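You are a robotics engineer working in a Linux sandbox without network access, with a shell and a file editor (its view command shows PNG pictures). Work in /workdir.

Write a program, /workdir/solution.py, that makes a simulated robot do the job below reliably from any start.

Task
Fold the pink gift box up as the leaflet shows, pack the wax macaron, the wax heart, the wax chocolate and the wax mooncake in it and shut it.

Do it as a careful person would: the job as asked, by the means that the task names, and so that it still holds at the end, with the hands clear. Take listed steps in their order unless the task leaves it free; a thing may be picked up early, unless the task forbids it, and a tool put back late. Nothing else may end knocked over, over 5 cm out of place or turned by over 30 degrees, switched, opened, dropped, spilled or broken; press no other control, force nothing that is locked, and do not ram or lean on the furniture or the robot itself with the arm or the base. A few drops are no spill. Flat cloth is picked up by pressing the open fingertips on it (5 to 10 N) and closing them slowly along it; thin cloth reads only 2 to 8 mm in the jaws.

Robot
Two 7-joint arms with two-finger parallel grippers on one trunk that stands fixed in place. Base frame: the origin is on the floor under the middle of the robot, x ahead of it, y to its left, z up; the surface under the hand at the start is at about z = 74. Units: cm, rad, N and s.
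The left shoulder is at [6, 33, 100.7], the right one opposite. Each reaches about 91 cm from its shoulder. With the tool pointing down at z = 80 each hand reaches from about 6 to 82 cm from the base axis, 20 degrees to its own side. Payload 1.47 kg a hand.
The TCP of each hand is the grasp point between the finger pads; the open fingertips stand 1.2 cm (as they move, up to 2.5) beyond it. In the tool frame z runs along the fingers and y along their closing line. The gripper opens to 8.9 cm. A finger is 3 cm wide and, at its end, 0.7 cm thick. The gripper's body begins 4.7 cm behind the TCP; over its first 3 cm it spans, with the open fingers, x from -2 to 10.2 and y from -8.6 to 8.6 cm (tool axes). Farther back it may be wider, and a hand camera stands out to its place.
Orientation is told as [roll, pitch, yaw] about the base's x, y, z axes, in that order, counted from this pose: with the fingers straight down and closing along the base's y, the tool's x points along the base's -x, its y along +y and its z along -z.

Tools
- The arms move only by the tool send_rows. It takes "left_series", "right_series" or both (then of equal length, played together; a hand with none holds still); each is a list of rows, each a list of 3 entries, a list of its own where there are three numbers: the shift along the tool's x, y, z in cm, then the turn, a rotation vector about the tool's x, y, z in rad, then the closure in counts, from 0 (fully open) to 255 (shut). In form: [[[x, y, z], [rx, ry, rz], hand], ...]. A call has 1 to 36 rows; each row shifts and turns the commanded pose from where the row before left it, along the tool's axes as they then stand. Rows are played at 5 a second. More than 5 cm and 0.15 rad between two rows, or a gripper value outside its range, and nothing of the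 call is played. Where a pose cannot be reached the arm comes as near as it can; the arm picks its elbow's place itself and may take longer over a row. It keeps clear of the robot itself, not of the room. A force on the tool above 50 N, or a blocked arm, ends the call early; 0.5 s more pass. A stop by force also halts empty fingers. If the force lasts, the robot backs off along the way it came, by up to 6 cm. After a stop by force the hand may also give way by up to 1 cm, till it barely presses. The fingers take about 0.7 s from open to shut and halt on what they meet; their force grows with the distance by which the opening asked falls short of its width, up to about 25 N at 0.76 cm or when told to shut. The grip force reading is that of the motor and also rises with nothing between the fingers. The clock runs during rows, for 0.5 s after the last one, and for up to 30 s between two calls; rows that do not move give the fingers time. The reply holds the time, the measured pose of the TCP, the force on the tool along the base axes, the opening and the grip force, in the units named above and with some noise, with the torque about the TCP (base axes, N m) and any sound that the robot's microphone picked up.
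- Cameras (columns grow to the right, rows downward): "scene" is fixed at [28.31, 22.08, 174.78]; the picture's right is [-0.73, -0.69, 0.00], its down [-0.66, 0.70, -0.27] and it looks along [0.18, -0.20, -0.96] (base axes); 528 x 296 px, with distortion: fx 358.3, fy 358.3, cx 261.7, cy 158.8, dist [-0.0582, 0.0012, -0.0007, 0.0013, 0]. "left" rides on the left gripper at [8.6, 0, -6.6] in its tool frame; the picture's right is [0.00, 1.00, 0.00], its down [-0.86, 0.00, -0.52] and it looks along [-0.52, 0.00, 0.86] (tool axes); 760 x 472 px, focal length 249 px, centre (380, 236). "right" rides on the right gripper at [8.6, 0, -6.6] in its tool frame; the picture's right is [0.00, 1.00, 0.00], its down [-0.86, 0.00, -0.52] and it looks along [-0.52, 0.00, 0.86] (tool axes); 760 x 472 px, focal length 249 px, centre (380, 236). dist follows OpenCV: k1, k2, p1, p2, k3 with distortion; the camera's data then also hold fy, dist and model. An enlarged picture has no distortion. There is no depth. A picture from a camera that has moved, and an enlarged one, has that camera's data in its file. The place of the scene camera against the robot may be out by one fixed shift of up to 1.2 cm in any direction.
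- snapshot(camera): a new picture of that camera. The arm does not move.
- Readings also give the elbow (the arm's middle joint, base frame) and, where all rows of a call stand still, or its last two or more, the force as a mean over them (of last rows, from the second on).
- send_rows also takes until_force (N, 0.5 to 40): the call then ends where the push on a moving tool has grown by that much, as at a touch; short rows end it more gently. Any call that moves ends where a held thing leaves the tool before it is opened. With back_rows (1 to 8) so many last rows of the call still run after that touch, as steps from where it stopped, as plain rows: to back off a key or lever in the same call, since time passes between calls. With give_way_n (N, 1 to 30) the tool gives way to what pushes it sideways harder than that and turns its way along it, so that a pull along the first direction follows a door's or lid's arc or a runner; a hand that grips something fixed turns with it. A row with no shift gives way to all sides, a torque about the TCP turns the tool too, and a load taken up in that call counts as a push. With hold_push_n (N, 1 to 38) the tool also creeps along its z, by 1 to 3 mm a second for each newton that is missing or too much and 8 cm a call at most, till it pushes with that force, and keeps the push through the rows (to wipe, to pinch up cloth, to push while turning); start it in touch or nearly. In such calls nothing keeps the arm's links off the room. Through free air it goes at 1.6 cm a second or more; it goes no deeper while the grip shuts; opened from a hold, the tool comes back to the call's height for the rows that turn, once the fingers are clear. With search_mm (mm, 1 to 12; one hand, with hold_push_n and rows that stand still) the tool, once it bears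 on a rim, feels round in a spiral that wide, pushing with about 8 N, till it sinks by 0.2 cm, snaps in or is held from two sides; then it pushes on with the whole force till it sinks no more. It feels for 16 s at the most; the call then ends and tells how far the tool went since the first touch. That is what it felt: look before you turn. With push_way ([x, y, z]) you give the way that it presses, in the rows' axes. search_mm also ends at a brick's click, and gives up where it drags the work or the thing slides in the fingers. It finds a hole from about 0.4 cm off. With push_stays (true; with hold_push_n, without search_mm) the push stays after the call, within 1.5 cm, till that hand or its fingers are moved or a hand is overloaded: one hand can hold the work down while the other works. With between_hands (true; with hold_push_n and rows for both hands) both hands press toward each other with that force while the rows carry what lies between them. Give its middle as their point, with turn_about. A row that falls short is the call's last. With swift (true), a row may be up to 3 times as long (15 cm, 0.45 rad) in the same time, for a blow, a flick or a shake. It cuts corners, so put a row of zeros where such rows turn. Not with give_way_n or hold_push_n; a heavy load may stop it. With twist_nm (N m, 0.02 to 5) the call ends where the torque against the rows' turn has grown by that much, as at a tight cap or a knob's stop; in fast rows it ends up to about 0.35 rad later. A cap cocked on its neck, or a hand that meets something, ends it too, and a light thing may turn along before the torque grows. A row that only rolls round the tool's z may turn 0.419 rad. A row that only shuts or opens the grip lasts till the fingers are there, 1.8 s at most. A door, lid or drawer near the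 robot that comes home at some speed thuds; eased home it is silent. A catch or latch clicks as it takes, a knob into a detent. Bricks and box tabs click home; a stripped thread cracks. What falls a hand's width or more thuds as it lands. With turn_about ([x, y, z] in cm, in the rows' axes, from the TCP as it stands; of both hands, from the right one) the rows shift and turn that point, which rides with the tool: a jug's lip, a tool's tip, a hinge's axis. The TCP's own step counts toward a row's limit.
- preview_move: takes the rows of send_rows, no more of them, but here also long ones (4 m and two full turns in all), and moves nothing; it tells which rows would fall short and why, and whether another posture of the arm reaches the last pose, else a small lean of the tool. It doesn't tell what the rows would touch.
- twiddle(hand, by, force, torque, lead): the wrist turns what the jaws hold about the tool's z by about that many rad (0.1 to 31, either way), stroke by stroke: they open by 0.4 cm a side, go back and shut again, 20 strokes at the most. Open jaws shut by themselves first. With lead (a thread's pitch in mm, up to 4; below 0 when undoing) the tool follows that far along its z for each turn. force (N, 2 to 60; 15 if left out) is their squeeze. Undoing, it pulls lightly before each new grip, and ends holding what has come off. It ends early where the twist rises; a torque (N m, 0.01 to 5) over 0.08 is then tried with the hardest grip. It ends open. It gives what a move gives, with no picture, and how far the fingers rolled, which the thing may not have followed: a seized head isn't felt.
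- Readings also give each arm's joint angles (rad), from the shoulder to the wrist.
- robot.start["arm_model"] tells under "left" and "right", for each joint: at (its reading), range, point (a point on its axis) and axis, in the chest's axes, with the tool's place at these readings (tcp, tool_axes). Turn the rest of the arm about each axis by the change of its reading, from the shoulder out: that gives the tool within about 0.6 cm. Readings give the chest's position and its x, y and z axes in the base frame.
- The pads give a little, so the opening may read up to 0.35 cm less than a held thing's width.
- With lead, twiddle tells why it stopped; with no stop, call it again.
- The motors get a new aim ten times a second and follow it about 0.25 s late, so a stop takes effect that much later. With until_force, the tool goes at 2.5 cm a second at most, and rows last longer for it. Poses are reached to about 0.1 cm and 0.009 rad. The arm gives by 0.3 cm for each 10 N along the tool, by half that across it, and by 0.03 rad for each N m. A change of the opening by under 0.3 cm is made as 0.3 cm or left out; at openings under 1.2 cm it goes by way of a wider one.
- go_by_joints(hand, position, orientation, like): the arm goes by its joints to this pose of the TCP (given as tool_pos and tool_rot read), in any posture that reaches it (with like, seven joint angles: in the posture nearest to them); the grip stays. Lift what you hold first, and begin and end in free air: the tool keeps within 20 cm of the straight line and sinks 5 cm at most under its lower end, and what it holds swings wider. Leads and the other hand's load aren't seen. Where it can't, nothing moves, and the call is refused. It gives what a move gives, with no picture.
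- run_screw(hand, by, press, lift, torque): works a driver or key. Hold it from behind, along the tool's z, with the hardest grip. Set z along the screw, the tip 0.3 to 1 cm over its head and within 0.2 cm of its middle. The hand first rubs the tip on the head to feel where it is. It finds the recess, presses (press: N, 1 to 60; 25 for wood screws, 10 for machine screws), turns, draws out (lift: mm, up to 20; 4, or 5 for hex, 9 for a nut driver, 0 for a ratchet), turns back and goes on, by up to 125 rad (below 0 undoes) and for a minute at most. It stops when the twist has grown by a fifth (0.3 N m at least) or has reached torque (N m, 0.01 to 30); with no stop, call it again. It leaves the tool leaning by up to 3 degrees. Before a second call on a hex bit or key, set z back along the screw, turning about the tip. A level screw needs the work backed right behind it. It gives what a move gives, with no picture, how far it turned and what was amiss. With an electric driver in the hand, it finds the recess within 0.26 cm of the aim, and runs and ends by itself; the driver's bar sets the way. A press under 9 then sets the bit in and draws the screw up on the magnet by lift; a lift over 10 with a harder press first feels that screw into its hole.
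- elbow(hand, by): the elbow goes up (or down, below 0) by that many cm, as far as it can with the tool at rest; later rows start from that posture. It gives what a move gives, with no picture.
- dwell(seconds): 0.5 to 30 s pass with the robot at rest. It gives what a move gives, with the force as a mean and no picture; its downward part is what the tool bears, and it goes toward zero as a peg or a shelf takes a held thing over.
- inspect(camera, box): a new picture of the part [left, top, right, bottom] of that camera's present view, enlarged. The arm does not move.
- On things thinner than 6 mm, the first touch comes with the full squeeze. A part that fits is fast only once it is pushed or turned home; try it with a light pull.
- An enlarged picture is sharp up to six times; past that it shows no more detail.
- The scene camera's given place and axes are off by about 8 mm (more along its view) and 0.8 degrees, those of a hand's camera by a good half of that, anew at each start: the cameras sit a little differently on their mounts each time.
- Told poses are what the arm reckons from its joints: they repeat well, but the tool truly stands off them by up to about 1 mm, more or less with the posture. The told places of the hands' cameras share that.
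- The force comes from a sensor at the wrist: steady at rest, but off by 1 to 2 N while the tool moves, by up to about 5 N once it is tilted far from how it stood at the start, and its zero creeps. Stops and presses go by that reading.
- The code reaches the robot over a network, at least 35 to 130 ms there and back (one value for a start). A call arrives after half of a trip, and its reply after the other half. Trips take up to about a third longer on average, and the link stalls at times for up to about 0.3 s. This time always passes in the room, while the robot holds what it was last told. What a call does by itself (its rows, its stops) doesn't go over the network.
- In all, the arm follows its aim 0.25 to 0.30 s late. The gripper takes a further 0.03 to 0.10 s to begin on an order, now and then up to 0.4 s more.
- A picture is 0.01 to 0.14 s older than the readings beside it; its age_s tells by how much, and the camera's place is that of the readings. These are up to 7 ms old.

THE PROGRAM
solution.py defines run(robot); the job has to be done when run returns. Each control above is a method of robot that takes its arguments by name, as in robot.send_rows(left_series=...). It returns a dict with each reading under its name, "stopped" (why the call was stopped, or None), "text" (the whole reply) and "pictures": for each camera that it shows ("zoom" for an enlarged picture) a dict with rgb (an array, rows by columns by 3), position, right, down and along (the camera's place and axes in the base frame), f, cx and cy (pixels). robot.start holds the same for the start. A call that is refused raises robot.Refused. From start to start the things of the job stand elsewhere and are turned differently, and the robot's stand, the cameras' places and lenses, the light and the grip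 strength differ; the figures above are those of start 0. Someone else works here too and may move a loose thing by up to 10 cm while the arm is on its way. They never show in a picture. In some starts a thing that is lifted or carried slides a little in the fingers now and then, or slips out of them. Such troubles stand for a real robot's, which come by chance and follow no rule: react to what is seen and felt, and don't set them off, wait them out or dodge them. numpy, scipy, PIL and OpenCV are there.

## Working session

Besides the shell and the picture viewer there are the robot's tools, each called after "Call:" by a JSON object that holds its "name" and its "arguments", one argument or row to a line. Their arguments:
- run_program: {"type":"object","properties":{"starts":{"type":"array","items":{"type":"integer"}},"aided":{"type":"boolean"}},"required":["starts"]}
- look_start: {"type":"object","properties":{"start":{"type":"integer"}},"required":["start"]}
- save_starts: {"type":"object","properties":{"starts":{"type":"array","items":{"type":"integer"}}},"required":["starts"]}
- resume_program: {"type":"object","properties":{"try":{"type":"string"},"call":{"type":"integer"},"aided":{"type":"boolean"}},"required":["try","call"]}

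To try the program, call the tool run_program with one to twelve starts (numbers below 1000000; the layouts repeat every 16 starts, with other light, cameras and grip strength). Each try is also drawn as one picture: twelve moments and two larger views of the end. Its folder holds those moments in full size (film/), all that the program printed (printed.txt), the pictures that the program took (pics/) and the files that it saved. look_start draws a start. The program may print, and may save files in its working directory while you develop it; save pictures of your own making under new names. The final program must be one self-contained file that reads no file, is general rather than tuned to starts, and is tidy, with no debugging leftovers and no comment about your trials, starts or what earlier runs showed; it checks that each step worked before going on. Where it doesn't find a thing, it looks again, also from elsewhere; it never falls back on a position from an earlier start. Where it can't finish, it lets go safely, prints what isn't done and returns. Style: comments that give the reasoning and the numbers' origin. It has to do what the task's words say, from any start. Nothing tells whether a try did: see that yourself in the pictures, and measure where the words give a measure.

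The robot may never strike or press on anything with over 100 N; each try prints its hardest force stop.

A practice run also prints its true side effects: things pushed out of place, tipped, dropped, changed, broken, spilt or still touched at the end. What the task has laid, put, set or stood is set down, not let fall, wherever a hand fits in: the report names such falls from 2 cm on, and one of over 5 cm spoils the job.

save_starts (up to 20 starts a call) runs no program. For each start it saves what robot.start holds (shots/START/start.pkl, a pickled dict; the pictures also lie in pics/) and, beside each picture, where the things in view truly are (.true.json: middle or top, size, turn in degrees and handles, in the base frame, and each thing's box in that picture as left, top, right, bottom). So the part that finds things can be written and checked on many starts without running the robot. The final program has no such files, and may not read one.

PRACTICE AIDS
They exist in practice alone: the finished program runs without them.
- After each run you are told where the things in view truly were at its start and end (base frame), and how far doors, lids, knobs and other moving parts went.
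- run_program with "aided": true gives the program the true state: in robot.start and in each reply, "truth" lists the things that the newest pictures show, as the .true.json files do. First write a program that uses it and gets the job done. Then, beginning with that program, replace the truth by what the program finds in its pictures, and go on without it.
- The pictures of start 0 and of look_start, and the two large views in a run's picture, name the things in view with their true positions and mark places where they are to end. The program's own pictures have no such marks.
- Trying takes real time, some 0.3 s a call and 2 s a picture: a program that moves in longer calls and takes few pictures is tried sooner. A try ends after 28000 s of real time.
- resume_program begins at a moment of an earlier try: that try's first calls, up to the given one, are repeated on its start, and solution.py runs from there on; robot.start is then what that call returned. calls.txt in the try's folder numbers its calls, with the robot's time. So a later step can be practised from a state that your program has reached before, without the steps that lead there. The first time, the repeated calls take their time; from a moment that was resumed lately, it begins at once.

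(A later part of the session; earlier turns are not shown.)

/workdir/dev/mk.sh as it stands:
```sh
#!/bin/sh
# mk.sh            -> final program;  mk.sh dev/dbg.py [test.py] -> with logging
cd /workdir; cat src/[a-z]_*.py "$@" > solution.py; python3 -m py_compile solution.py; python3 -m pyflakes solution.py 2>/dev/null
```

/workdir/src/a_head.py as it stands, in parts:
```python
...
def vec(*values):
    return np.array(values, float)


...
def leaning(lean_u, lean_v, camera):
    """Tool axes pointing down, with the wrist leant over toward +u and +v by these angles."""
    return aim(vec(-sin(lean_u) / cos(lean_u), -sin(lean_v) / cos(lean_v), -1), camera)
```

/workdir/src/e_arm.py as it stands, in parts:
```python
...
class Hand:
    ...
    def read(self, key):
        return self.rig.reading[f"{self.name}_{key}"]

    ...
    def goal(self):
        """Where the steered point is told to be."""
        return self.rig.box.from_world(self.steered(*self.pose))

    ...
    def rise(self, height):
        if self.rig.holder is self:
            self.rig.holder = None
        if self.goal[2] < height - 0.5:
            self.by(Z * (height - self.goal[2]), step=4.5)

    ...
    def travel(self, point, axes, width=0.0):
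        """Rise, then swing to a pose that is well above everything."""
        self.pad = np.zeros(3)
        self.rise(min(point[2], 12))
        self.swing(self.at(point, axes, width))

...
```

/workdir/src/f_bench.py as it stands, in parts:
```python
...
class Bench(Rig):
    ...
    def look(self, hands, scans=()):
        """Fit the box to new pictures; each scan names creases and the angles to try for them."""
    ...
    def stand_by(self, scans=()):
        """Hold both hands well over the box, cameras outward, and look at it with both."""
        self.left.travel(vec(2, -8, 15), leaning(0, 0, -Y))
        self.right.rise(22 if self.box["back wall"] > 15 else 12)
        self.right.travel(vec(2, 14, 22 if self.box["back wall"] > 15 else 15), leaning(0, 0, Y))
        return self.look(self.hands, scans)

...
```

```bash
cd /workdir && cut -c1-260 runs/064_start2/log.txt; grep -n "go_by_joints\|def swing\|def gbj\|like" dev/lib.py dev/steps.py dev/s6.py dev/s7.py dev/e1[89].py | head -30
```

```text
1 1 swing:669<overview:835 go_b | l [  9.16 -19.01  22.8 ] F[-0.1 -0.  -0.1] w8.89 | r [14.84 23.   28.25] F[-0.1 -0.   0.2] w8.89 | ([48.9, -6.1], 177.0, 0) 
2 2 swing:673<overview:835 send | l [  9.37 -18.98  21.64] F[-0.1  0.  -0.1] w0.00 | r [14.85 23.   28.25] F[0.  0.  0.1] w8.89 | ([48.9, -6.1], 177.0, 0) 
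3 4 swing:669<overview:835 go_b | l [  9.37 -19.01  21.64] F[-0.   0.1 -0.1] w0.00 | r [ 9.22 19.03 22.78] F[0.1 0.1 0. ] w8.89 | ([48.9, -6.1], 177.0, 0) 
4 5 swing:673<overview:835 send | l [  9.37 -18.98  21.64] F[ 0.   0.1 -0.1] w0.00 | r [ 9.42 19.02 21.59] F[0.2 0.1 0. ] w0.00 | ([48.9, -6.1], 177.0, 0) 
5 picture:748<overview:836 snapshot left
6 picture:748<overview:836 snapshot right
7 8 swing:669<overview:835 go_b | l [  0.99 -23.98  23.56] F[0.6 0.1 0. ] w0.00 | r [ 9.41 19.02 21.59] F[ 0.1 -0.1  0. ] w0.00 | ([48.9, -6.1], 177.0, 0) 
8 10 swing:669<overview:835 go_b | l [  0.98 -23.97  23.59] F[-0.1 -0.1 -0.1] w0.00 | r [ 0.97 24.04 23.59] F[ 0.2  0.3 -0.1] w0.00 | ([48.9, -6.1], 177.0, 0) 
9 picture:748<overview:836 snapshot left
10 picture:748<overview:836 snapshot right
## survey edge 37.75 [ 48.76  -5.98 177.08] mac[53.  21.5][-0.3 -0.2] hea[70.  13.4][ 0.2 -0.2] cho[ 51.2 -37. ][-0.1  0. ] moo[ 69.4 -29.8][-0.2  0.1]
## places [(52.0, 0.0), (52.0, 0.0), (52.0, 1.0)]
11 17 swing:669<step_aside:901 go_b | l [  8.64 -35.56  23.61] F[ 0.  -0.1 -0.3] w0.00 | r [-6.15 17.72 23.59] F[0.2 0.1 0. ] w0.00 | ([48.9, -6.1], 177.0, 0) 
12 20 swing:669<travel:679 go_b | l [  8.61 -35.54  23.62] F[ 0.  -0.1  0. ] w0.00 | r [ 0.02  2.53 10.78] F[-0.1  0.1  0.1] w0.00 | ([48.9, -6.1], 177.0, 0) 
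13 22 swing:673<travel:679 send | l [  8.61 -35.54  23.62] F[-0.1 -0.1 -0. ] w0.00 | r [ 0.02  2.54 11.99] F[-0.   0.1  0.1] w8.89 | ([48.9, -6.1], 177.0, 0) 
14 picture:748<look:870 snapshot right
look 14 slide:928<settle:961 s0.96 [48.78 -6.12 -3.  ] err [-0.12 -0.02 -0.  ] 
15 23 slide:929<settle:961 send | l [  8.69 -35.68  23.62] F[-0.1 -0.2  0. ] w0.00 | r [-0.03  2.52  1.45] F[0.1 0.1 0. ] w8.89 | ([48.9, -6.1], 177.0, 0) 
16 25 slide:931<settle:961 send | l [  8.69 -35.68  23.62] F[ 0.   0.  -0.1] w0.00 | r [-0.07  2.49  0.3 ] F[-0.4  0.2  0.7] w8.89 | ([48.9, -6.1], 177.0, 0) 
17 26 slide:934<settle:961 send | l [  8.7  -35.67  23.63] F[ 0.  -0.1  0. ] w0.00 | r [-0.08  2.46  0.27] F[1.5 1.8 7.9] w8.93 | ([48.9, -6.0], 177.0, 0) 
18 28 slide:936<settle:961 send | l [ 10.04 -29.95  23.63] F[-0.1 -0.1 -0.1] w0.00 | r [-0.11  2.56  0.24] F[1.3 3.2 8.6] w8.93 | ([51.7, -1.8], 178.0, 0) 
19 29 slide:937<settle:961 send | l [ 10.04 -29.95  23.63] F[ 0.  -0.1 -0.1] w0.00 | r [-0.12  2.54  0.24] F[1.3 3.6 9.1] w8.93 | ([51.7, -1.8], 178.0, 0) 
20 30 rise:663<slide:938 send | l [ 10.03 -29.95  23.63] F[ 0.  -0.1  0.4] w0.00 | r [ 0.03  2.48 11.99] F[ 0.  -0.1  0.2] w8.89 | ([51.7, -1.8], 178.0, 0) 
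## REFUSED go_by_joints swing:669<travel:679 it found no way there; nothing moved
21 32 grip:618<let_go:1607 send | l [ 10.03 -29.95  23.62] F[-0.  -0.1  0.3] w0.00 | r [ 0.01  2.49 11.98] F[-0.1  0.  -0. ] w8.89 | ([51.7, -1.8], 178.0, 0) 
22 33 let_go:1610 send | l [ 10.02 -29.95  23.62] F[-0.3 -0.2  0.3] w0.00 | r [ 0.04  2.52 17.92] F[-0.1  0.2 -0.3] w8.89 | ([51.7, -1.8], 178.0, 0) 
23 34 rise:663<step_aside:900 send | l [ 10.02 -29.96  23.62] F[-0.2 -0.1  0.2] w0.00 | r [ 0.09  2.53 19.93] F[ 0.1 -0.   0.1] w8.89 | ([51.7, -1.8], 178.0, 0) 
24 36 swing:669<step_aside:901 go_b | l [ 10.03 -29.96  23.62] F[-0.2 -0.2  0.1] w0.00 | r [10.04 29.95 24.73] F[0.  0.1 0. ] w8.89 | ([51.7, -1.8], 178.0, 0) 
25 38 swing:673<step_aside:901 send | l [ 10.03 -29.95  23.62] F[-0.2 -0.2  0.1] w0.00 | r [10.03 29.95 23.54] F[-0.1  0.2  0. ] w0.00 | ([51.7, -1.8], 178.0, 0) 
## end calls 25 clock 38.3 real 33
dev/lib.py:54:        k.setdefault('like',np.clip(s.K[h].ik(np.array(p,float),R),-3.05,3.05).tolist())
dev/lib.py:55:        r=s.note(s.r.go_by_joints(hand=h,position=list(map(float,p)),orientation=list(map(float,R2rpy(R))),**k))
```

```bash
cd /workdir && python3 - <<'E'
import re
p='src/f_bench.py'; s=open(p).read()
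old=s[s.index("        self.left.travel(vec(2, -8, 15), leaning(0, 0, -Y))\n"):s.index("        return self.look(self.hands, scans)")]
new='''        high = 22 if self.box["back wall"] > 15 else 15  # over the raised lid
        places = {self.left: vec(2, -8, 15), self.right: vec(2, 14, high)}
        for hand in sorted(self.hands, key=lambda h: -h.side * h.goal[1]):  # the inner one first
            hand.rise(places[hand][2] - 3)
            hand.travel(places[hand], leaning(0, 0, -hand.side * Y))
'''
s=s.replace(old,new); open(p,'w').write(s)
E
sh dev/mk.sh dev/dbg.py
```

```text
(no output)
```

Call:
{"name": "run_program", "arguments": {
  "starts": [2],
  "aided": true
}}

```text
start 2: the program ran to its end; ended at 611 s after 435 calls; force stops 0; side effects: none; picture: runs/065_start2/film.png
truly, at the start (base frame, cm): pink gift box middle [48.9, -6.1, 74.1], turned 177.0 degrees; wax macaron middle [53.3, 21.7, 75.0], turned -23.0 degrees; pink gift box inside top [48.9, -6.3, 74.3], turned 177.0 degrees; wax heart middle [69.8, 13.6, 74.9], turned -86.0 degrees; wax chocolate middle [51.3, -37.0, 74.8], turned 177.0 degrees; wax mooncake middle [69.6, -29.9, 74.9], turned -21.0 degrees; core pin middle [47.0, 30.5, 77.3], turned -90.0 degrees; pink gift box inner wall middle [49.5, 6.3, 74.1], turned to 0.0 degrees (shut 90.0, open 0.0); pink gift box right lid wing middle [39.5, -21.1, 74.1], turned to 0.0 degrees (shut 90.0, open 0.0); pink gift box wall top middle [49.4, 4.1, 74.1], turned to -0.0 degrees (shut 90.0, open 0.0); pink gift box right front ear middle [39.7, 2.4, 74.1], turned to -0.0 degrees (shut 90.0, open 0.0); pink gift box lid middle [48.1, -21.3, 74.1], turned to -0.0 degrees (shut 90.0, open 0.0); pink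 gift box front wall middle [49.3, 1.8, 74.1], turned to -0.0 degrees (shut 90.0, open 0.0); core pin middle [47.0, 34.5, 77.3], turned -90.0 degrees; pink gift box lid flap middle [47.7, -28.2, 74.1], turned to 0.0 degrees (shut 90.0, open 0.0); pink gift box right back ear middle [38.9, -13.4, 74.1], turned to 0.0 degrees (shut 90.0, open 0.0)
truly, at the end (base frame, cm): pink gift box middle [52.1, -4.1, 74.1], turned -180.0 degrees; wax macaron middle [53.3, 21.7, 75.0], turned -23.0 degrees; pink gift box inside top [52.1, -4.3, 74.3], turned -180.0 degrees; wax heart middle [69.8, 13.6, 74.9], turned -86.0 degrees; wax chocolate middle [51.3, -37.0, 74.8], turned 177.0 degrees; wax mooncake middle [69.6, -29.9, 74.9], turned -21.0 degrees; core pin middle [47.0, 30.5, 77.3], turned -90.0 degrees; core pin middle [47.0, 34.5, 77.3], turned -90.0 degrees; core pin middle [47.0, 38.5, 77.3], turned -90.0 degrees; pin block middle [47.0, 36.5, 75.0], turned -90.0 degrees; pink gift box right lid wing middle [43.6, -19.6, 74.2], turned to 0.2 degrees (shut 90.0, open 0.0); pink gift box lid flap middle [52.2, -26.2, 74.2], turned to -0.0 degrees (shut 90.0, open 0.0); brass thumb nut middle [57.0, 32.5, 74.8], turned -90.0 degrees; pink gift box lid middle [52.2, -19.3, 74.2], turned to 0.0 degrees (shut 90.0, open 0.0); brass thumb nut middle [57.0, 40.0, 74.8], turned -90.0 degrees; pink gift box right back ear middle [46.4, -10.2, 76.4], turned to 75.7 degrees (shut 90.0, open 0.0)
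truly, parts that move: pink gift box inner wall turns from 90 (shut) to 0 (open) degrees: 0 at the start, -1.4 to 11.7 on the way, 1.5 at the end; pink gift box right lid wing turns from 90 (shut) to 0 (open) degrees: 0 at the start, 0 to 0.2 on the way, 0.2 at the end; pink gift box wall top turns from 90 (shut) to 0 (open) degrees: -0 at the start, -1.3 to 24.3 on the way, 15.2 at the end; pink gift box right front ear turns from 90 (shut) to 0 (open) degrees: -0 at the start, -26.3 to 89.2 on the way, 79.7 at the end; pink gift box lid turns from 90 (shut) to 0 (open) degrees: -0 at the start, -0.2 to -0 on the way, 0 at the end; pink gift box front wall turns from 90 (shut) to 0 (open) degrees: -0 at the start, -0.1 to 88.1 on the way, 48.3 at the end; pink gift box lid flap turns from 90 (shut) to 0 (open) degrees: 0 at the start, 0 to 0 on the way, -0 at the end; pink gift box right back ear turns from 90 (shut) to 0 (open) degrees: 0 at the start, -26.3 to 76.1 on the way, 75.7 at the end
survey edge 37.75 [ 48.78  -5.99 177.08] mac[53.  21.5][-0.3 -0.2] hea[70.  13.4][ 0.2 -0.2] cho[ 51.2 -36.9][-0.1  0.1] moo[ 69.5 -29.9][-0.1  0. ]
places [(52.0, 0.0), (52.0, 0.0), (52.0, 1.0)]
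look 121 stand_by:897 s0.97 [51.66 -0.38 -1.21] err [-0.14  0.02 -0.21] fs85/85 ns86/87
look 157 stand_by:897 s0.97 [51.41 -0.43 -1.02] err [-0.09  0.07 -0.02] fs77/78 ns78/78 fbe91/74 ffe75/74 nbe78/76 nfe76/76
Trying again, since the inner wall did not roll over
look 226 stand_by:897 s0.72 [50.78 -1.09  0.27] err [-0.12  0.01  0.27] fw5/4 wt2/6 iw3/-1
  ! 265 lift_edge:1172<fold_front:1270 stopped in row 1 (left hand): the held thing left the tool; the commanded pose is now the measured one
Trying again, since the inner wall did not roll over
look 314 stand_by:897 s0.94 [51.48 -3.27  0.61] err [-0.02  0.03 -0.39] fw47/46 wt14/15 iw-1/1
Trying again, since the inner wall did not roll over
look 371 stand_by:897 s0.84 [51.75 -3.56  0.79] err [-0.15  0.04 -0.21] fw49/46 wt17/15 iw1/1
  ! 411 fold_front:1285 stopped in row 2 (left hand): the held thing left the tool; the commanded pose is now the measured one
  ! 420 fold_front:1285 stopped in row 1 (left hand): the held thing left the tool; the commanded pose is now the measured one
Trying again, since the inner wall did not roll over
look 431 stand_by:897 s0.80 [52.05 -4.06  0.14] err [-0.05  0.04  0.14] fw96/48 wt90/15 iw90/2
Stopped, since it did not work in four tries. Not done: roll the front wall over; raise the back wall; fold the wings and the flap in; pack the sweets; shut the lid.
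end calls 435 clock 610.5 real 561
```

```bash
cd /workdir && sed -n '/^157 /,/^226 /p' runs/065_start2/log.txt | sed 's/<fold_front//; s/ send / /' | cut -c1-215
```

```text
157 picture:748<look:870 snapshot right
## look 157 stand_by:897 s0.97 [51.41 -0.43 -1.02] err [-0.09  0.07 -0.02] fs77/78 ns78/78 fbe91/74 ffe75/74 nbe78/76 nfe76/76
158 252 swing:669<travel:679 go_b | l [  0.05 -11.96  11.95] F[ 0.1 -0.3 -0.5] w0.00 | r [ 1.34 13.92 15.  ] F[-0.1  0.4  0.2] w0.00 | ([51.5, -0.5], 179.0, 0) nbe76 nfe76 fbe74 ffe74
159 254 swing:669<travel:679 go_b | l [  0.02 -11.96  11.98] F[-0.4 -0.2 -0.2] w0.00 | r [-0.03  6.51 12.11] F[-0.2  0.4  0. ] w0.00 | ([51.5, -0.5], 179.0, 0) ns78 nbe76 nfe76 fbe74 ffe74
160 255 press:684<hold_base:1138 | l [  0.03 -11.97  11.99] F[ 0.  -0.5 -0.3] w0.00 | r [-0.07  2.46  2.71] F[0.1 0.  0.2] w0.00 | ([51.5, -0.5], 179.0, 0) ns78 nbe76 nfe76 fs78 fbe74 ffe74
161 258 press:686<hold_base:1138 | l [  0.03 -11.97  11.99] F[-0.1 -0.5 -0.3] w0.00 | r [-0.07  2.5   1.19] F[-0.3  0.2  0.1] w0.00 | ([51.5, -0.4], 179.0, 0) ns78 nbe76 nfe76 fs78 fbe74 ffe74
162 258 press:691<hold_base:1138 | l [  0.05 -11.96  12.  ] F[-0.2 -0.4 -0.3] w0.00 | r [-0.11  2.47  1.16] F[2.7 1.5 8.8] w0.00 | ([51.6, -0.4], 179.0, 0) ns78 nbe76 nfe76 fs78 fbe74 ffe74
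163 259 press:691<hold_base:1138 | l [  0.05 -11.96  12.  ] F[-0.1 -0.4 -0.2] w0.00 | r [-0.11  2.48  1.13] F[ 3.6  1.2 15.7] w0.00 | ([51.6, -0.4], 179.0, 0) ns78 nbe76 nfe76 fs78 fbe74 ffe74
164 260 press:691<hold_base:1138 | l [  0.05 -11.97  12.  ] F[-0.1 -0.4 -0.4] w0.00 | r [-0.11  2.48  1.13] F[ 1.9  0.4 18.1] w0.00 | ([51.6, -0.4], 179.0, 0) ns78 nbe76 nfe76 fs78 fbe74 ffe74
165 261 press:691<hold_base:1138 | l [  0.04 -11.98  12.  ] F[-0.1 -0.4 -0.4] w0.00 | r [-0.11  2.48  1.13] F[ 2.5  1.1 20. ] w0.00 | ([51.6, -0.4], 179.0, 0) ns78 nbe76 nfe76 fs78 fbe74 ffe74
166 261 press:691<hold_base:1138 | l [  0.03 -11.98  11.99] F[ 0.1 -0.4 -0.3] w0.00 | r [-0.11  2.48  1.13] F[ 1.   0.3 19.2] w0.00 | ([51.6, -0.4], 179.0, 0) ns78 nbe76 nfe76 fs78 fbe74 ffe74
167 264 fold_front:1263 | l [-10.47  -1.87   3.01] F[-0.1 -0.1  0. ] w0.00 | r [-0.11  2.48  1.13] F[-0.6 -0.7 18.1] w0.00 | ([51.6, -0.4], 179.0, 0) ns78 nbe76 nfe76 fs78 fbe74 ffe74
168 265 fold_front:1264 | l [-8.84 -2.14  3.11] F[-7.6 -0.1 -1.5] w0.00 | r [0.07 2.41 1.14] F[ 2.7  0.1 20. ] w0.00 | ([51.4, -0.3], -180.0, 0) ns78 nbe76 nfe76 fs92 fbe74 ffe74
169 267 fold_front:1265 | l [-10.43  -1.97   7.97] F[-0.2 -0.1 -0.4] w0.00 | r [-0.11  2.48  1.14] F[ 2.7 -0.3 19.8] w0.00 | ([51.4, -0.3], -180.0, 0) ns78 nbe76 nfe76 fs86 fbe74 ffe74
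170 269 fold_front:1263 | l [10.58 -1.92  3.02] F[0.1 0.2 0. ] w0.00 | r [-0.13  2.48  1.14] F[ 2.8 -0.2 20.1] w0.00 | ([51.4, -0.3], -180.0, 0) ns78 nbe76 nfe76 fs86 fbe74 ffe74
171 271 fold_front:1264 | l [ 8.83 -1.97  3.  ] F[ 6.3 -1.   2.4] w0.00 | r [-0.17  2.48  1.14] F[ 1.6 -0.2 19. ] w0.00 | ([51.4, -0.4], -180.0, 0) ns92 nbe76 nfe76 fs86 fbe74 ffe74
172 273 fold_front:1265 | l [10.65 -1.95  7.97] F[-0.3 -0.2 -0.3] w0.00 | r [-0.12  2.48  1.14] F[ 1.6 -0.6 18.9] w0.00 | ([51.4, -0.4], -180.0, 0) ns87 nbe76 nfe76 fs86 fbe74 ffe74
173 276 fold_front:1266 | l [  0.04 -13.88  10.05] F[-0.1 -0.2 -0.2] w0.00 | r [-0.12  2.48  1.13] F[ 1.7  0.2 19.9] w0.00 | ([51.4, -0.4], -180.0, 0) ns87 nbe76 nfe76 fs86 fbe74 ffe74
174 picture:748<look:870 snapshot left
look 174 fold_front:1267 s0.53 [51.39 -0.38  0.02] err [-0.01  0.02  0.02] 
175 277 lift_edge:1149:1270 | l [  0.09 -14.77   2.56] F[-0.7  0.2  0.2] w4.45 | r [0.02 2.48 1.13] F[ 1.7 -0.1 19.7] w0.00 | ([51.4, -0.4], -180.0, 0) ns87 nbe76 nfe76 fs86 fbe74 ffe74
176 279 lift_edge:1151:1270 | l [  0.09 -14.77   0.08] F[ 2.  -0.6  4.5] w4.48 | r [0.02 2.47 1.13] F[ 1.2 -0.5 18.8] w0.00 | ([51.4, -0.4], -180.0, 0) ns87 nbe76 nfe76 fs86 fbe74 ffe74
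177 280 lift_edge:1152:1270 | l [ -0.02 -14.02   0.08] F[-0.  -5.6  4. ] w4.56 | r [0.02 2.47 1.13] F[ 1.5 -0.1 19.1] w0.00 | ([51.4, -0.4], -180.0, 0) ns87 nbe76 nfe76 fs86 fbe74 ffe74
178 281 lift_edge:1172:1270 | l [ -0.03 -14.01   0.08] F[-0.5 -6.9  2.7] w4.56 | r [0.02 2.47 1.13] F[ 1.   0.6 19.2] w0.00 | ([51.4, -0.4], -180.0, 0) ns87 nbe76 nfe76 fs86 fbe74 ffe74
179 282 lift_edge:1172:1270 | l [ -0.02 -14.01   0.08] F[-0.5 -6.7  2.6] w4.56 | r [0.02 2.47 1.12] F[ 2.2  2.1 21.3] w0.00 | ([51.4, -0.4], -180.0, 0) ns87 nbe76 nfe76 fs86 fbe74 ffe74
180 283 lift_edge:1172:1270 | l [  0.02 -14.01   0.38] F[-0.9 -6.  -0.5] w4.56 | r [0.02 2.48 1.12] F[-0.   2.4 18.9] w0.00 | ([51.4, -0.4], -180.0, 0) ns87 nbe76 nfe76 fs86 fbe74 ffe74
181 283 lift_edge:1172:1270 | l [  0.04 -13.97   0.86] F[ 0.2 -5.8 -0.3] w4.56 | r [0.02 2.47 1.13] F[ 0.1  2.4 19. ] w0.00 | ([51.4, -0.4], -180.0, 0) fw3 wt2 iw2 ns87 nbe76 nfe76 fs86 fbe74 ffe74
182 284 lift_edge:1172:1270 | l [  0.02 -13.85   1.45] F[-0.  -6.5 -0.2] w4.56 | r [0.02 2.47 1.13] F[ 0.8  2.7 21. ] w0.00 | ([51.4, -0.4], -180.0, 0) fw6 wt4 iw4 ns87 nbe76 nfe76 fs86 fbe74 ffe74
183 285 lift_edge:1172:1270 | l [  0.03 -13.71   2.04] F[ 0.1 -6.  -0.3] w4.56 | r [0.02 2.47 1.13] F[ 1.   2.8 20.9] w0.00 | ([51.4, -0.4], -180.0, 0) fw8 wt6 iw5 ns87 nbe76 nfe76 fs86 fbe74 ffe74
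184 286 lift_edge:1172:1270 | l [  0.04 -13.54   2.59] F[-0.1 -5.6  0. ] w4.52 | r [0.03 2.47 1.12] F[-1.6  1.6 17.9] w0.00 | ([51.4, -0.4], -180.0, 0) fw10 wt8 iw7 ns87 nbe76 nfe76 fs86 fbe74 ffe74
185 286 lift_edge:1172:1270 | l [  0.04 -13.3    3.07] F[ 0.3 -6.2  0.2] w4.56 | r [0.03 2.48 1.12] F[ 0.5  2.6 20.6] w0.00 | ([51.4, -0.4], -180.0, 0) fw12 wt10 iw9 ns87 nbe76 nfe76 fs86 fbe74 ffe74
186 287 lift_edge:1172:1270 | l [  0.03 -13.04   3.63] F[-0.1 -5.9  0.1] w4.56 | r [0.02 2.47 1.12] F[ 0.7  2.7 20.7] w0.00 | ([51.4, -0.4], -180.0, 0) fw15 wt12 iw10 ns87 nbe76 nfe76 fs86 fbe74 ffe74
187 288 lift_edge:1172:1270 | l [  0.04 -12.69   4.18] F[ 1.4 -5.7  0.4] w4.56 | r [0.02 2.47 1.12] F[ 0.5  2.7 20.6] w0.00 | ([51.4, -0.4], -180.0, 0) fw18 wt13 iw12 ns87 nbe76 nfe76 fs86 fbe74 ffe74
188 289 lift_edge:1172:1270 | l [  0.05 -11.96   4.71] F[-0.3 -1.  -0.6] w4.45 | r [0.02 2.47 1.12] F[-1.7  1.6 18. ] w0.00 | ([51.4, -0.4], -180.0, 0) fw3 ns87 nbe76 nfe76 fs86 fbe74 ffe74
189 292 lift_edge:1176:1270 | l [  0.06 -14.53   0.2 ] F[ 0.7 -0.4 -0.2] w4.45 | r [0.02 2.48 1.13] F[ 0.4  1.3 20.6] w0.00 | ([51.4, -0.4], -180.0, 0) fw3 ns87 nbe76 nfe76 fs86 fbe74 ffe74
190 292 lift_edge:1186:1270 | l [  0.07 -14.33   0.23] F[ 0.6 -0.4 -0.2] w4.45 | r [0.02 2.47 1.13] F[ 0.3  1.3 20.4] w0.00 | ([51.4, -0.4], -180.0, 0) fw3 ns87 nbe76 nfe76 fs86 fbe74 ffe74
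191 293 lift_edge:1186:1270 | l [  0.07 -14.07   0.27] F[ 0.7 -1.5 -0.1] w4.45 | r [0.02 2.47 1.13] F[ 0.3  1.4 20.5] w0.00 | ([51.4, -0.4], -180.0, 0) fw3 ns87 nbe76 nfe76 fs86 fbe74 ffe74
192 294 lift_edge:1186:1270 | l [  0.06 -14.04   0.27] F[ 0.9 -3.4 -0.2] w4.48 | r [0.02 2.47 1.13] F[ 0.1  1.3 20.6] w0.00 | ([51.4, -0.4], -180.0, 0) fw3 ns87 nbe76 nfe76 fs86 fbe74 ffe74
193 294 lift_edge:1186:1270 | l [  0.05 -13.98   0.74] F[-0.2 -5.8 -0.3] w4.56 | r [0.02 2.47 1.13] F[ 0.1  1.5 20.3] w0.00 | ([51.4, -0.4], -180.0, 0) fw5 ns87 nbe76 nfe76 fs86 fbe74 ffe74
194 295 lift_edge:1186:1270 | l [  0.07 -13.89   1.36] F[ 0.6 -6.3  0.1] w4.56 | r [0.02 2.47 1.13] F[ 0.3  1.5 20.4] w0.00 | ([51.4, -0.4], -180.0, 0) fw8 wt2 ns87 nbe76 nfe76 fs86 fbe74 ffe74
195 296 lift_edge:1186:1270 | l [  0.05 -13.77   1.92] F[ 0.5 -6.3  0.2] w4.56 | r [0.02 2.47 1.13] F[ 0.3  1.5 20.4] w0.00 | ([51.4, -0.4], -180.0, 0) fw10 wt4 iw3 ns87 nbe76 nfe76 fs86 fbe74 ffe74
196 297 lift_edge:1186:1270 | l [  0.08 -13.6    2.48] F[ 0.6 -5.5 -0.1] w4.52 | r [0.02 2.47 1.12] F[ 0.4  1.4 20.6] w0.00 | ([51.4, -0.4], -180.0, 0) fw13 wt5 iw4 ns87 nbe76 nfe76 fs86 fbe74 ffe74
197 298 lift_edge:1186:1270 | l [  0.06 -13.37   3.12] F[ 0.7 -5.1  0.2] w4.52 | r [0.02 2.47 1.12] F[ 0.4  1.6 20.3] w0.00 | ([51.4, -0.4], -180.0, 0) fw16 wt7 iw6 ns87 nbe76 nfe76 fs86 fbe74 ffe74
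198 298 lift_edge:1186:1270 | l [  0.08 -13.14   3.66] F[ 0.5 -4.  -0.3] w4.52 | r [0.02 2.47 1.12] F[ 0.2  1.3 19.9] w0.00 | ([51.4, -0.4], -180.0, 0) fw18 wt9 iw7 ns87 nbe76 nfe76 fs86 fbe74 ffe74
199 302 fold_front:1271 | l [ 0.11 -5.9   7.44] F[ 0.6 -0.3 -0.2] w4.45 | r [0.02 2.48 1.12] F[ 0.5  1.6 20.4] w0.00 | ([51.4, -0.4], -180.0, 0) fw3 wt6 ns87 nbe76 nfe76 fs86 fbe74 ffe74
200 302 fold_front:1273 | l [ 0.07 -5.85  7.34] F[ 0.8 -0.4 -0.2] w2.85 | r [0.02 2.47 1.12] F[ 0.5  1.8 20.9] w0.00 | ([51.4, -0.4], -180.0, 0) fw3 wt6 ns87 nbe76 nfe76 fs86 fbe74 ffe74
201 306 fold_front:1274 | l [  0.09 -13.55  10.36] F[ 0.3 -0.4 -0.3] w2.85 | r [0.01 2.47 1.12] F[ 0.3  1.6 20.4] w0.00 | ([51.4, -0.4], -180.0, 0) fw3 ns87 nbe76 nfe76 fs86 fbe74 ffe74
202 307 fold_front:1278 | l [  0.1  -11.05   8.58] F[ 0.7 -0.5 -0.4] w5.05 | r [0.02 2.47 1.12] F[ 0.3  1.1 20.2] w0.00 | ([51.4, -0.4], -180.0, 0) fw3 wt6 ns87 nbe76 nfe76 fs86 fbe74 ffe74
203 308 fold_front:1279 | l [ 0.04 -9.94  6.68] F[ 0.2 -0.5 -0.2] w5.05 | r [0.02 2.47 1.12] F[ 0.3  1.3 19.8] w0.00 | ([51.4, -0.4], -180.0, 0) fw3 wt6 ns87 nbe76 nfe76 fs86 fbe74 ffe74
204 310 fold_front:1280 | l [ 0.06 -5.93  6.86] F[ 0.7 -0.4 -0.3] w5.05 | r [0.02 2.46 1.12] F[ 0.2  1.4 20.3] w0.00 | ([51.4, -0.4], -180.0, 0) fw3 wt6 ns87 nbe76 nfe76 fs86 fbe74 ffe74
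205 310 fold_front:1285 | l [ 0.05 -4.17  7.32] F[ 0.8 -0.6 -0.4] w5.05 | r [0.02 2.47 1.12] F[ 0.1  1.2 20. ] w0.00 | ([51.4, -0.4], -180.0, 0) fw3 wt6 ns87 nbe76 nfe76 fs86 fbe74 ffe74
206 311 fold_front:1285 | l [ 0.12 -3.37  6.84] F[ 0.5 -0.8 -0.3] w5.05 | r [0.02 2.47 1.12] F[ 0.3  1.4 20.1] w0.00 | ([51.4, -0.4], -180.0, 0) fw3 wt6 ns87 nbe76 nfe76 fs86 fbe74 ffe74
207 312 fold_front:1285 | l [ 0.11 -2.72  6.11] F[ 0.8 -0.7 -0.3] w5.05 | r [0.02 2.47 1.12] F[ 0.5  1.4 20.5] w0.00 | ([51.4, -0.4], -180.0, 0) fw3 wt6 ns87 nbe76 nfe76 fs86 fbe74 ffe74
208 313 fold_front:1285 | l [ 0.07 -2.41  5.26] F[ 0.6 -0.8 -0.4] w4.75 | r [0.02 2.47 1.12] F[-0.2  0.7 19.6] w0.00 | ([51.4, -0.4], -180.0, 0) fw3 wt6 ns87 nbe76 nfe76 fs86 fbe74 ffe74
209 314 fold_front:1285 | l [-0.01 -2.28  4.2 ] F[ 0.4 -0.5 -0.2] w4.33 | r [0.02 2.47 1.12] F[-0.2  1.  20. ] w0.00 | ([51.4, -0.4], -180.0, 0) fw3 wt6 ns87 nbe76 nfe76 fs86 fbe74 ffe74
210 315 fold_front:1285 | l [ 0.08 -2.23  3.53] F[ 0.7 -0.2 -0.4] w4.03 | r [0.02 2.47 1.12] F[ 0.4  1.4 20.5] w0.00 | ([51.4, -0.4], -180.0, 0) fw3 wt6 ns87 nbe76 nfe76 fs86 fbe74 ffe74
211 316 fold_front:1285 | l [ 0.09 -2.58  2.68] F[ 0.5 -0.9 -0.3] w3.65 | r [0.02 2.47 1.12] F[-0.4  0.9 19.6] w0.00 | ([51.4, -0.4], -180.0, 0) fw3 wt6 ns87 nbe76 nfe76 fs86 fbe74 ffe74
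212 317 fold_front:1285 | l [ 0.08 -2.97  2.14] F[ 0.8 -0.3 -0.4] w3.04 | r [0.02 2.47 1.12] F[ 0.2  1.3 20.9] w0.00 | ([51.4, -0.4], -180.0, 0) fw3 wt6 ns87 nbe76 nfe76 fs86 fbe74 ffe74
213 318 fold_front:1285 | l [ 0.08 -3.65  1.68] F[ 0.6 -0.3 -0.2] w2.43 | r [0.02 2.47 1.12] F[ 0.2  1.4 20.6] w0.00 | ([51.4, -0.4], -180.0, 0) fw3 wt6 ns87 nbe76 nfe76 fs86 fbe74 ffe74
214 318 fold_front:1285 | l [ 0.05 -4.32  1.5 ] F[ 0.5 -0.4 -0.1] w1.71 | r [0.02 2.47 1.12] F[ 0.5  1.4 20.7] w0.00 | ([51.4, -0.4], -180.0, 0) fw3 wt6 ns87 nbe76 nfe76 fs86 fbe74 ffe74
215 320 fold_front:1285 | l [ 0.1  -5.02  1.46] F[ 0.3 -0.3 -0.2] w1.03 | r [0.02 2.47 1.12] F[ 0.2  1.4 20.6] w0.00 | ([51.4, -0.4], -180.0, 0) fw3 wt6 ns87 nbe76 nfe76 fs86 fbe74 ffe74
216 321 fold_front:1285 | l [ 0.04 -5.22  1.44] F[ 0.8 -0.1 -0.6] w0.87 | r [0.02 2.47 1.12] F[ 0.2  1.4 20.4] w0.00 | ([51.4, -0.4], -180.0, 0) fw3 wt6 ns87 nbe76 nfe76 fs86 fbe74 ffe74
217 322 grip:618<let_go:1609 | l [ 0.06 -4.45  1.46] F[ 0.6 -0.  -0.5] w2.39 | r [0.02 2.47 1.12] F[ 0.2  1.3 20.4] w0.00 | ([51.4, -0.4], -180.0, 0) fw3 wt6 ns87 nbe76 nfe76 fs86 fbe74 ffe74
218 324 let_go:1612 | l [ 0.11 -4.47  7.46] F[ 0.3 -0.3 -0.4] w2.39 | r [0.02 2.46 1.12] F[-0.   1.  19.9] w0.00 | ([51.4, -0.4], -180.0, 0) fw3 wt6 ns87 nbe76 nfe76 fs86 fbe74 ffe74
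219 325 let_go:1612 | l [ 0.07 -4.48  7.41] F[ 0.3 -0.5 -0.7] w2.39 | r [0.69 6.04 4.72] F[-0.1 -0.  -0.2] w0.00 | ([50.9, -1.1], -180.0, 0) fw4 wt6 ns87 nbe76 nfe76 fbe74 ffe74
220 326 rise:663<stand_by:895 | l [ 0.08 -4.52 12.04] F[ 0.6 -0.4 -0.5] w2.39 | r [0.7  6.01 4.67] F[-0.   0.1 -0.2] w0.00 | ([50.9, -1.1], -180.0, 0) ns87 nbe76 nfe76 fs86 fbe74 ffe74
221 329 swing:669<travel:679 go_b | l [ 1.95 -8.03 14.92] F[ 0.2 -0.3 -0.4] w2.39 | r [0.71 6.01 4.67] F[-0.1  0.1 -0.2] w0.00 | ([50.9, -1.1], -180.0, 0) ns87 nbe76 nfe76 fs86 fbe74 ffe74
222 330 swing:673<travel:679 | l [ 1.95 -8.03 14.97] F[ 0.2 -0.3 -0.5] w0.00 | r [0.71 6.02 4.67] F[-0.   0.  -0.2] w0.00 | ([50.9, -1.1], -180.0, 0) ns87 nbe76 nfe76 fs86 fbe74 ffe74
223 331 rise:663<stand_by:895 | l [ 1.94 -8.03 14.98] F[ 0.4 -0.2 -0.5] w0.00 | r [ 0.75  6.06 11.95] F[-0.1 -0.  -1. ] w0.00 | ([50.9, -1.1], -180.0, 0) wt6 ns87 nbe76 nfe76 fs86 fbe74 ffe74
224 332 swing:669<travel:679 go_b | l [ 1.98 -8.02 14.98] F[ 0.6 -0.1 -0.4] w0.00 | r [ 1.96 14.02 15.02] F[-0.3  0.2 -0.2] w0.00 | ([50.9, -1.1], -180.0, 0) fw4 wt6 ns87 nbe76 nfe76 fbe74 ffe74
225 picture:748<look:870 snapshot left
226 picture:748<look:870 snapshot right
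```

```bash
cd /workdir && cat dev/steps.py | sed -n '1,200p' | cut -c1-220
```

```text
Z=np.array([0,0,1.])
def setup(robot):
    global b,B,L,Rt
    b=Bot(robot); B=Fr(b); L=H(b,'left',B); Rt=H(b,'right',B)
def tilt(du,dv): return [np.tan(D(-du)),np.tan(D(-dv)),-1]
def still(h,n=3): return b.go(**{h.h:[(None,None,None)]*n})
def hold(h,p,R,g=255,N=20,**k):
    h.off=np.array([0,0,tipz(g)])
    h.to([p[0],p[1],p[2]+1.6],R,g); F0=h.F(); h.to([p[0],p[1],p[2]-1],step=.25,until_force=3)
    for i in range(6):
        F=h.F()-F0
        if abs(F[2]-N)<1.5 and np.hypot(*F[:2])<2: break
        h.by(np.r_[F[:2]/20,np.clip((F[2]-N)/20,-.5,.5)])
    h.log('hold'); HOLD[:]=h,b.pos(h.h)+b.rot(h.h)@h.off,F0,N
def both(h,ps,side=np.zeros(3),**k):
    """move h; the holder is trimmed to its push and to a side force"""
    o,_,F0,N=HOLD; F=o.F()-F0; d=np.r_[(F-side)[:2]/25,np.clip((F[2]-N)/25,-.3,.3)]
    b.go(**{h.h:ps,o.h:[o.w(o.cmd()+d)]},**k); track()
def wid(g): return 8.89*(1-g/255)
def gof(w): return 255*(1-w/8.89)
def finger(h,R,n,g):
    """drive the hand by the pad corner of the finger on the side n"""
    h.off=np.array([0,np.sign((B.R.T@R[:,1])@n)*wid(g)/2,tipz(g)])
HOLD=[None,None,np.zeros(3),20]
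def track():
    h=HOLD[0]; p=b.pos(h.h)+b.rot(h.h)@h.off; B.o=B.o+np.r_[(p-HOLD[1])[:2],0]; HOLD[1]=p
def see(c='right'):
    b.snap(c); B.upd()
    if HOLD[0]: h=HOLD[0]; HOLD[1]=b.pos(h.h)+b.rot(h.h)@h.off
def poke(h,o,n,x,length,name,N=10,top=40,more=()):
    o=np.array([o[0],o[1],0.]); n=np.array([n[0],n[1],0.])
    R=B.look(tilt(*5*n[:2]),x); finger(h,R,n,128)
    P=lambda r,a,dz=0.: o+n*(r*np.cos(D(a)))+Z*(r*np.sin(D(a))+dz)
    h.to(P(length+.6,0,2.5),R,128); F0=h.F(); h.to(P(length+.6,0,-.15),step=.5)
    h.to(P(length-.5,0,-.15),step=.25); ready=False; best=0
    for i in range(45):
        F=h.F()-F0; t=h.tip()-o; a=np.arctan2(t@Z,t@n); er=n*np.cos(a)+Z*np.sin(a); et=Z*np.cos(a)-n*np.sin(a)
        if ready and F@er<1.5: print('slipped'); break
        best=np.degrees(a)
        if best>top: break
        miss=N*(1 if best<25 else .85)-F@er
        if ready: step=min(.5+.5*(length>10 and best>4),length*(.07 if best<20 else .1))*(miss<2)
        else:
            step=.05*np.clip(F[2]-2,-2,4); ready=miss<1.2 and F[2]<4
        both(h,[h.w(h.cmd()+et*step-er*np.clip(miss/13,-.2,.4))],-n*max(0,min(N,F@n+3)-4))
    h.log('poke %d n%d %.1f %s'%(best,i,F@er,HOLD[0].F()),name,*more)
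    R=B.look(tilt(*12*n[:2]),x)
    both(h,[h.w(P(length+.1,best*.9,.1)),h.w(P(length+.7,best*.7,.3)),h.w(P(length+.7,0,1),R),h.w(P(length+.4,0,.2),R)],step=.7); h.log('free',name,*more)
    touched=False
    for i in range(30):
        F=h.F()-F0; t=h.tip()-o; f=F@n
        if t@Z>min(length*.55-1.1,6) or (touched and f<.7): break
        touched|=f>2
        if not touched and t@n<length*.7: break
        k=min(length/4,2.2)
        h.by(Z*(.28*k if touched else 0)-n*(np.clip((.65*N-f)/15+.12*k*touched,0,.5*k))); track()
    h.log('drag',name,*more)
    return P
def fold_flat(h,o,n,x,length,name,last=168,N=10):
    P=poke(h,o,n,x,length,name,N); n=np.array([n[0],n[1],0.]); Q=lambda r,a,dz=0.: P(r,a,dz)+n*.55
    h.path([P(length,75,-.8),P(length,90,-.8),P(length,60,-.8),P(length+.3,35,-.3),P(length+.3,20,3)],step=.8); track(); h.log('free',name)
    h.off=np.array([0,0,2.43]); h.to(Q(length+.3,20,3),B.look(tilt(0,0),x),255); h.to(Q(length+.2,20,0))
    h.path([Q(length,a,-.7) for a in range(36,91,6)]+[Q(length-.7,a,.15+.15*abs(np.cos(D(a)))) for a in np.linspace(100,last,4)]); h.log('over',name)
    return Q
def side(s,wait=15):
    nm='left side' if s<0 else 'right side'
    see()
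    P=fold_flat(Rt,[s*7.65,1],[s,0],[0,1,0],3.95,nm,last=135)
    ears=(nm,nm.split()[0]+' front ear',nm.split()[0]+' back ear')
    for a in (142,149,156):
        Rt.to(P(3.25,a,.28)); Rt.log(a,*ears)
    b.note(b.r.dwell(seconds=wait))
    Rt.path([P(3.2,a,.2) for a in (140,125,110,95,85)]+[P(3.6,75,-.3),P(4.6,60,-.3),P(4.6,60,3)]); Rt.log('rest',*ears)
def ear(h,s,e,last=155,wait=0,z=.65):
    nm=('left' if s<0 else 'right')+(' back' if e>0 else ' front')+' ear'; sd=nm.split()[0]+' side'
    def P(a,r=3.6,z=z,gap=0):
        a=D(a); d=np.array([-s*np.sin(a),e*np.cos(a)]); m=np.array([s*np.cos(a),e*np.sin(a)])
        k=max(.55*abs(m[0])+1.55*abs(m[1]),1.25*abs(m[0])+.75*abs(m[1]))
        return np.r_[np.array([s*7.65,e*5.6])+r*d+(k+.15+gap)*m,z]
    h.to(P(0,z=7,gap=1.8)); see(h.h); h.to(P(0,gap=1.8))
    h.path([P(a) for a in range(0,91,10)]+[P(a) for a in np.linspace(100,last,5)]); h.log('over',nm,sd)
    if wait: b.note(b.r.dwell(seconds=wait))
    h.path([P(a) for a in np.linspace(last,55,8)]+[P(55,gap=.5),P(55,gap=.5,z=7)]); h.log('rest',nm,sd)
def slide(x,y):
    h=Rt; R=B.look(tilt(0,0),[1,0,0]); h.off=np.array([0,0,tipz(0)])
    b.joints('right',B(0,0,12),R); h.to([0,0,1.5],R,0); h.to([0,0,-.5],step=.25,until_force=3); h.by([0,0,-.4])
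    p=b.p['right'].copy(); p[:2]=x,y; b.mv('right',p,R0,step=1); h.by([0,0,8]); see(); h.log('slid'); h.off=np.array([0,0,2.43])
def sides():
    Rh=B.look(tilt(0,-33),[0,-1,0]); Rr=B.look(tilt(0,0),[0,1,0])
    b.joints('right',B(-8,9,20),Rr); b.joints('left',B(2,-5,14),Rh)
    b.go(left=[(None,None,255)],right=[(None,None,255)])
    hold(L,[0,-1,1.1],Rh,press=1.4)
    for s in(-1,1):
        Rt.to([s*13,3,10])
        side(s)
        ear(Rt,s,1)
        Rt.to([0,12,12])
    L.by([0,0,3]); L.to([0,-14,12],B.look(tilt(0,0),[0,-1,0]))
    hold(Rt,[0,2.5,1.1],B.look(tilt(0,36),[0,1,0]),press=1.3)
    for s in(-1,1):
        ear(L,s,-1)
        L.to([0,-14,12])
    b.snap('left'); b.ang(); b.snap('right'); b.ang()
FW=('front wall','wall top','inner wall','left front ear','left side','right front ear','right side')
def front_up():
    h=L; x=[-1,0,0]; h.to([0,-14,10],B.look(tilt(0,0),x)); see('left')
    P=poke(h,[0,-5.9],[0,-1],x,8.3,'front wall',N=6.5,top=41,more=FW[1:3]); track()
    for aa in ((38,42,46,50),(54,58,62,66),(70,74,78,82,86,90)):
        h.path([P(8.3,a,-1.)+[0,.25*min(1,(90-a)/30),0] for a in aa]); h.log(aa[-1],*FW)
def inner(th,r=3.0):
    a=D(th); k=min(1,th/90); b2=D(90*k)
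    return np.array([0,-5.9+.7*np.sin(b2),4.05+.7*np.cos(b2)])+r*np.array([0,np.sin(a),np.cos(a)])+.15*np.array([0,-np.cos(a),np.sin(a)])
def nudge(h,s,wait=3):
    nm='left side' if s<0 else 'right side'
    h.to([s*11,-2,8]); h.to([s*10.5,-2,3]); 
    for u in (8.3,8.05): h.to([s*u,-2,3],step=.5); h.log('nudge',nm)
    b.note(b.r.dwell(seconds=wait)); h.to([s*10.5,-2,3],step=.5); h.to([s*10.5,-2,8]); h.log('rest',nm)
def roll():
    h=L; n=np.array([0,1.,0]); Rf=lambda f:B.look(tilt(0,-f),[-1,0,0]); go=lambda ws,**k:b.go(left=ws,**k)
    t=h.cmd(); finger(h,Rf(15),-n,gof(2.8)); h.to(t,g=gof(2.8))
    for ths in((10,20,30),(40,50,60)):
        go([h.w(inner(th,2.9)) for th in ths]); h.log(ths[-1],*FW)
    go([h.w(inner(th,2.9)) for th in (45,30,15)]+[h.w([0,-8,7.3]),h.w([0,-13.5,7.3+3])]); h.log('back',*FW)
    w=5.0; finger(h,Rf(48),n,gof(w)); h.to([0,-11,8.5],Rf(48),gof(w)); h.to([0,-10,6.6]); h.to([0,-6,6.8],step=1)
    h.log('open',*FW); b.snap('left')
    for th in(30,45,60,75,90,105,120,135,150,165,180,184):
        c=inner(th,3.0-.3*max(0,th-120)/60); d=c-[0,-6.1,min(2.2,c[2])]; f=np.degrees(np.arctan2(d[2],d[1])); ww=np.linalg.norm(d)
        if th<=60: f=48; ww=w
        finger(h,Rf(f),n,gof(ww)); h.to(c,Rf(f),g=gof(ww)); h.log('%d w%.1f %.2f %.1f'%(th,ww,b.last['left_width'],b.last['left_finger_force']),*FW)
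        if th in(60,120): b.snap('left')
    b.snap('left')
def fold_short(h,o,n,x,length,name,last=168,N=12,lean=(0,0),wait=15,shift=0):
    P0=poke(h,o,n,x,length,name,N,top=45); n=np.array([n[0],n[1],0.]); P=P0
    h.path([P(length,a,-.9)-n*.2 for a in (40,50,60,70,80,90)]); h.log('pad',name)
    h.path([P(length,70,-.9),P(length+.3,45,-.7),P(length+.6,35,-.3),P(length+.6,35,2)],step=.8); track(); h.log('free',name)
    if last is None: return h.by([0,0,4])
    P=lambda r,a,dz=0.:P0(r,a,dz)+[0,shift,0]; Q=lambda r,a,dz=0.: P(r,a,dz)+n*.55
    h.off=np.array([0,0,2.43]); h.to(Q(length+.6,35,2),B.look(tilt(*lean),x),255); h.to(Q(length+.6,35,-1.0))
    h.path([Q(length,a,-.7) for a in range(45,91,9)]+[P(length-.7,a,.15+.15*abs(np.cos(D(a))))+n*.55*np.sin(D(a)) for a in np.linspace(100,last,6)]); h.log('over',name)
    b.note(b.r.dwell(seconds=wait)); h.log('held',name)
    h.path([P(length-.7,a,.3)+n*.6 for a in np.linspace(last,70,7)]+[P(length+1,55),P(length+1,55,4)]); h.log('rest',name)
def wings(last=168):
    Rh=B.look(tilt(0,-28),[0,-1,0]); Rr=B.look(tilt(0,0),[0,1,0])
    Rt.by([-6,0,4]); b.joints('right',B(-5,22,18),Rr); L.to([0,8,12],B.look(tilt(0,0),[-1,0,0])); L.to([0,13.5,8],Rh,255)
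    hold(L,[0,14.8,1.1],Rh)
    for s in(-1,1):
        Rt.to([s*12,19,9],Rr); see()
        fold_short(Rt,[s*7.25,15.6],[s,0],[0,1,0],3.12,('left' if s<0 else 'right')+' lid wing',last=last,lean=(0,8),shift=1.2)
        Rt.to([s*9,22,9])
def flap(last=168):
    Rt.to([0,27,9],B.look(tilt(0,0),[-1,0,0])); see()
    fold_short(Rt,[0,20.65],[0,1],[-1,0,0],3.15,'lid flap',last=last,N=13,lean=(0,22))
    b.snap('right'); b.ang()
LID=('back wall','lid','lid flap','left lid wing','right lid wing','left back ear','right back ear')
def back_up():
    Rh=B.look(tilt(0,-33),[0,-1,0])
    L.by([0,0,1]); L.to([0,12,9]); L.to([-3,-2,8],Rh); hold(L,[-3,-.5,1.1],Rh,N=18)
    h=Rt; h.off=np.array([0,0,2.43]); h.to([7,22,12],B.look(tilt(0,0),[0,1,0])); see()
    def G(bw,lid,up=0):
        R=Rx(D(bw+lid)); Q=Ry(D(-8))@Rx(D(-28))
        p=np.array([7.25,5.9,.15])+Rx(D(bw))@[0,3.9,0]+R@(np.array([-.15,5.5,1.25])+Q@[0,0,up])
        return h.w(p,B.R@R@Q@look([0,0,-1],[0,1,0]))
    b.go(right=[G(0,0,5)[:2]+(gof(2.5),),G(0,0)]); b.go(right=[(None,None,255)]*2); h.log('grip %.2f'%b.last['right_width'],*LID)
    for a in(15,30,45,60): b.go(right=[G(x,-x*.15) for x in(a-10,a-5,a)]); h.log(a,*LID)
    b.go(right=[G(x,-x*.1) for x in(52,44,36,28)]); h.log(28,*LID); b.go(right=[(None,None,gof(2.5))]*2+[G(28,-3,5)]); b.snap('scene'); h.log('free',*LID)
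def onlid(bw,lid,r=9.3,gap=0,u=0):
    return np.array([u,5.9,.15])+Rx(D(bw))@[0,3.9,0]+Rx(D(bw+lid))@[0,r,-.15-gap]
def shut():
    Rh=B.look(tilt(0,-28),[0,-1,0]); h=Rt
    h.to([4,22,16]); h.to([0,25,14],B.look(tilt(0,25),[-1,0,0]),255); h.off=np.array([0,0,2.43])
    L.by([0,0,1]); L.to([-1,-2,8]); L.to([2,-5,8],Rh); see('left'); hold(L,[2,-4.0,5.0],Rh,N=20); see('scene')
    h.to([-2,22,5]); h.to([-2,21,4]); 
    def go(ps,tag): h.path([onlid(*p,gap=.5,u=-2) for p in ps]); b.snap('scene'); h.log(tag,*LID)
    h.path([[-2,19.5,5.5],[-2,17.8,7.7]]); h.log('a',*LID)
    for a in(50,70,90): go([(x,0) for x in(a-10,a-5,a)],a)
    go([(90,10)],'10'); go([(90,18)],'18')
    b.note(b.r.dwell(seconds=15)); h.log('held',*LID)
    for a in(35,50): go([(90,x) for x in(a-10,a-5,a)],a)
    L.by([0,-.5,1]); L.to([2,-12,10])
    for a in(60,66,72,78,84,90): h.to(onlid(90,a,gap=.25,u=-2)); b.snap('left'); h.log(a,*LID)
    for i in range(4): h.by([0,0,-.25]); h.log('press',*LID)
    b.snap('left'); h.by([0,0,5]); b.snap('left'); h.log('free',*LID); b.snap('scene'); h.log('free',*LID)
```

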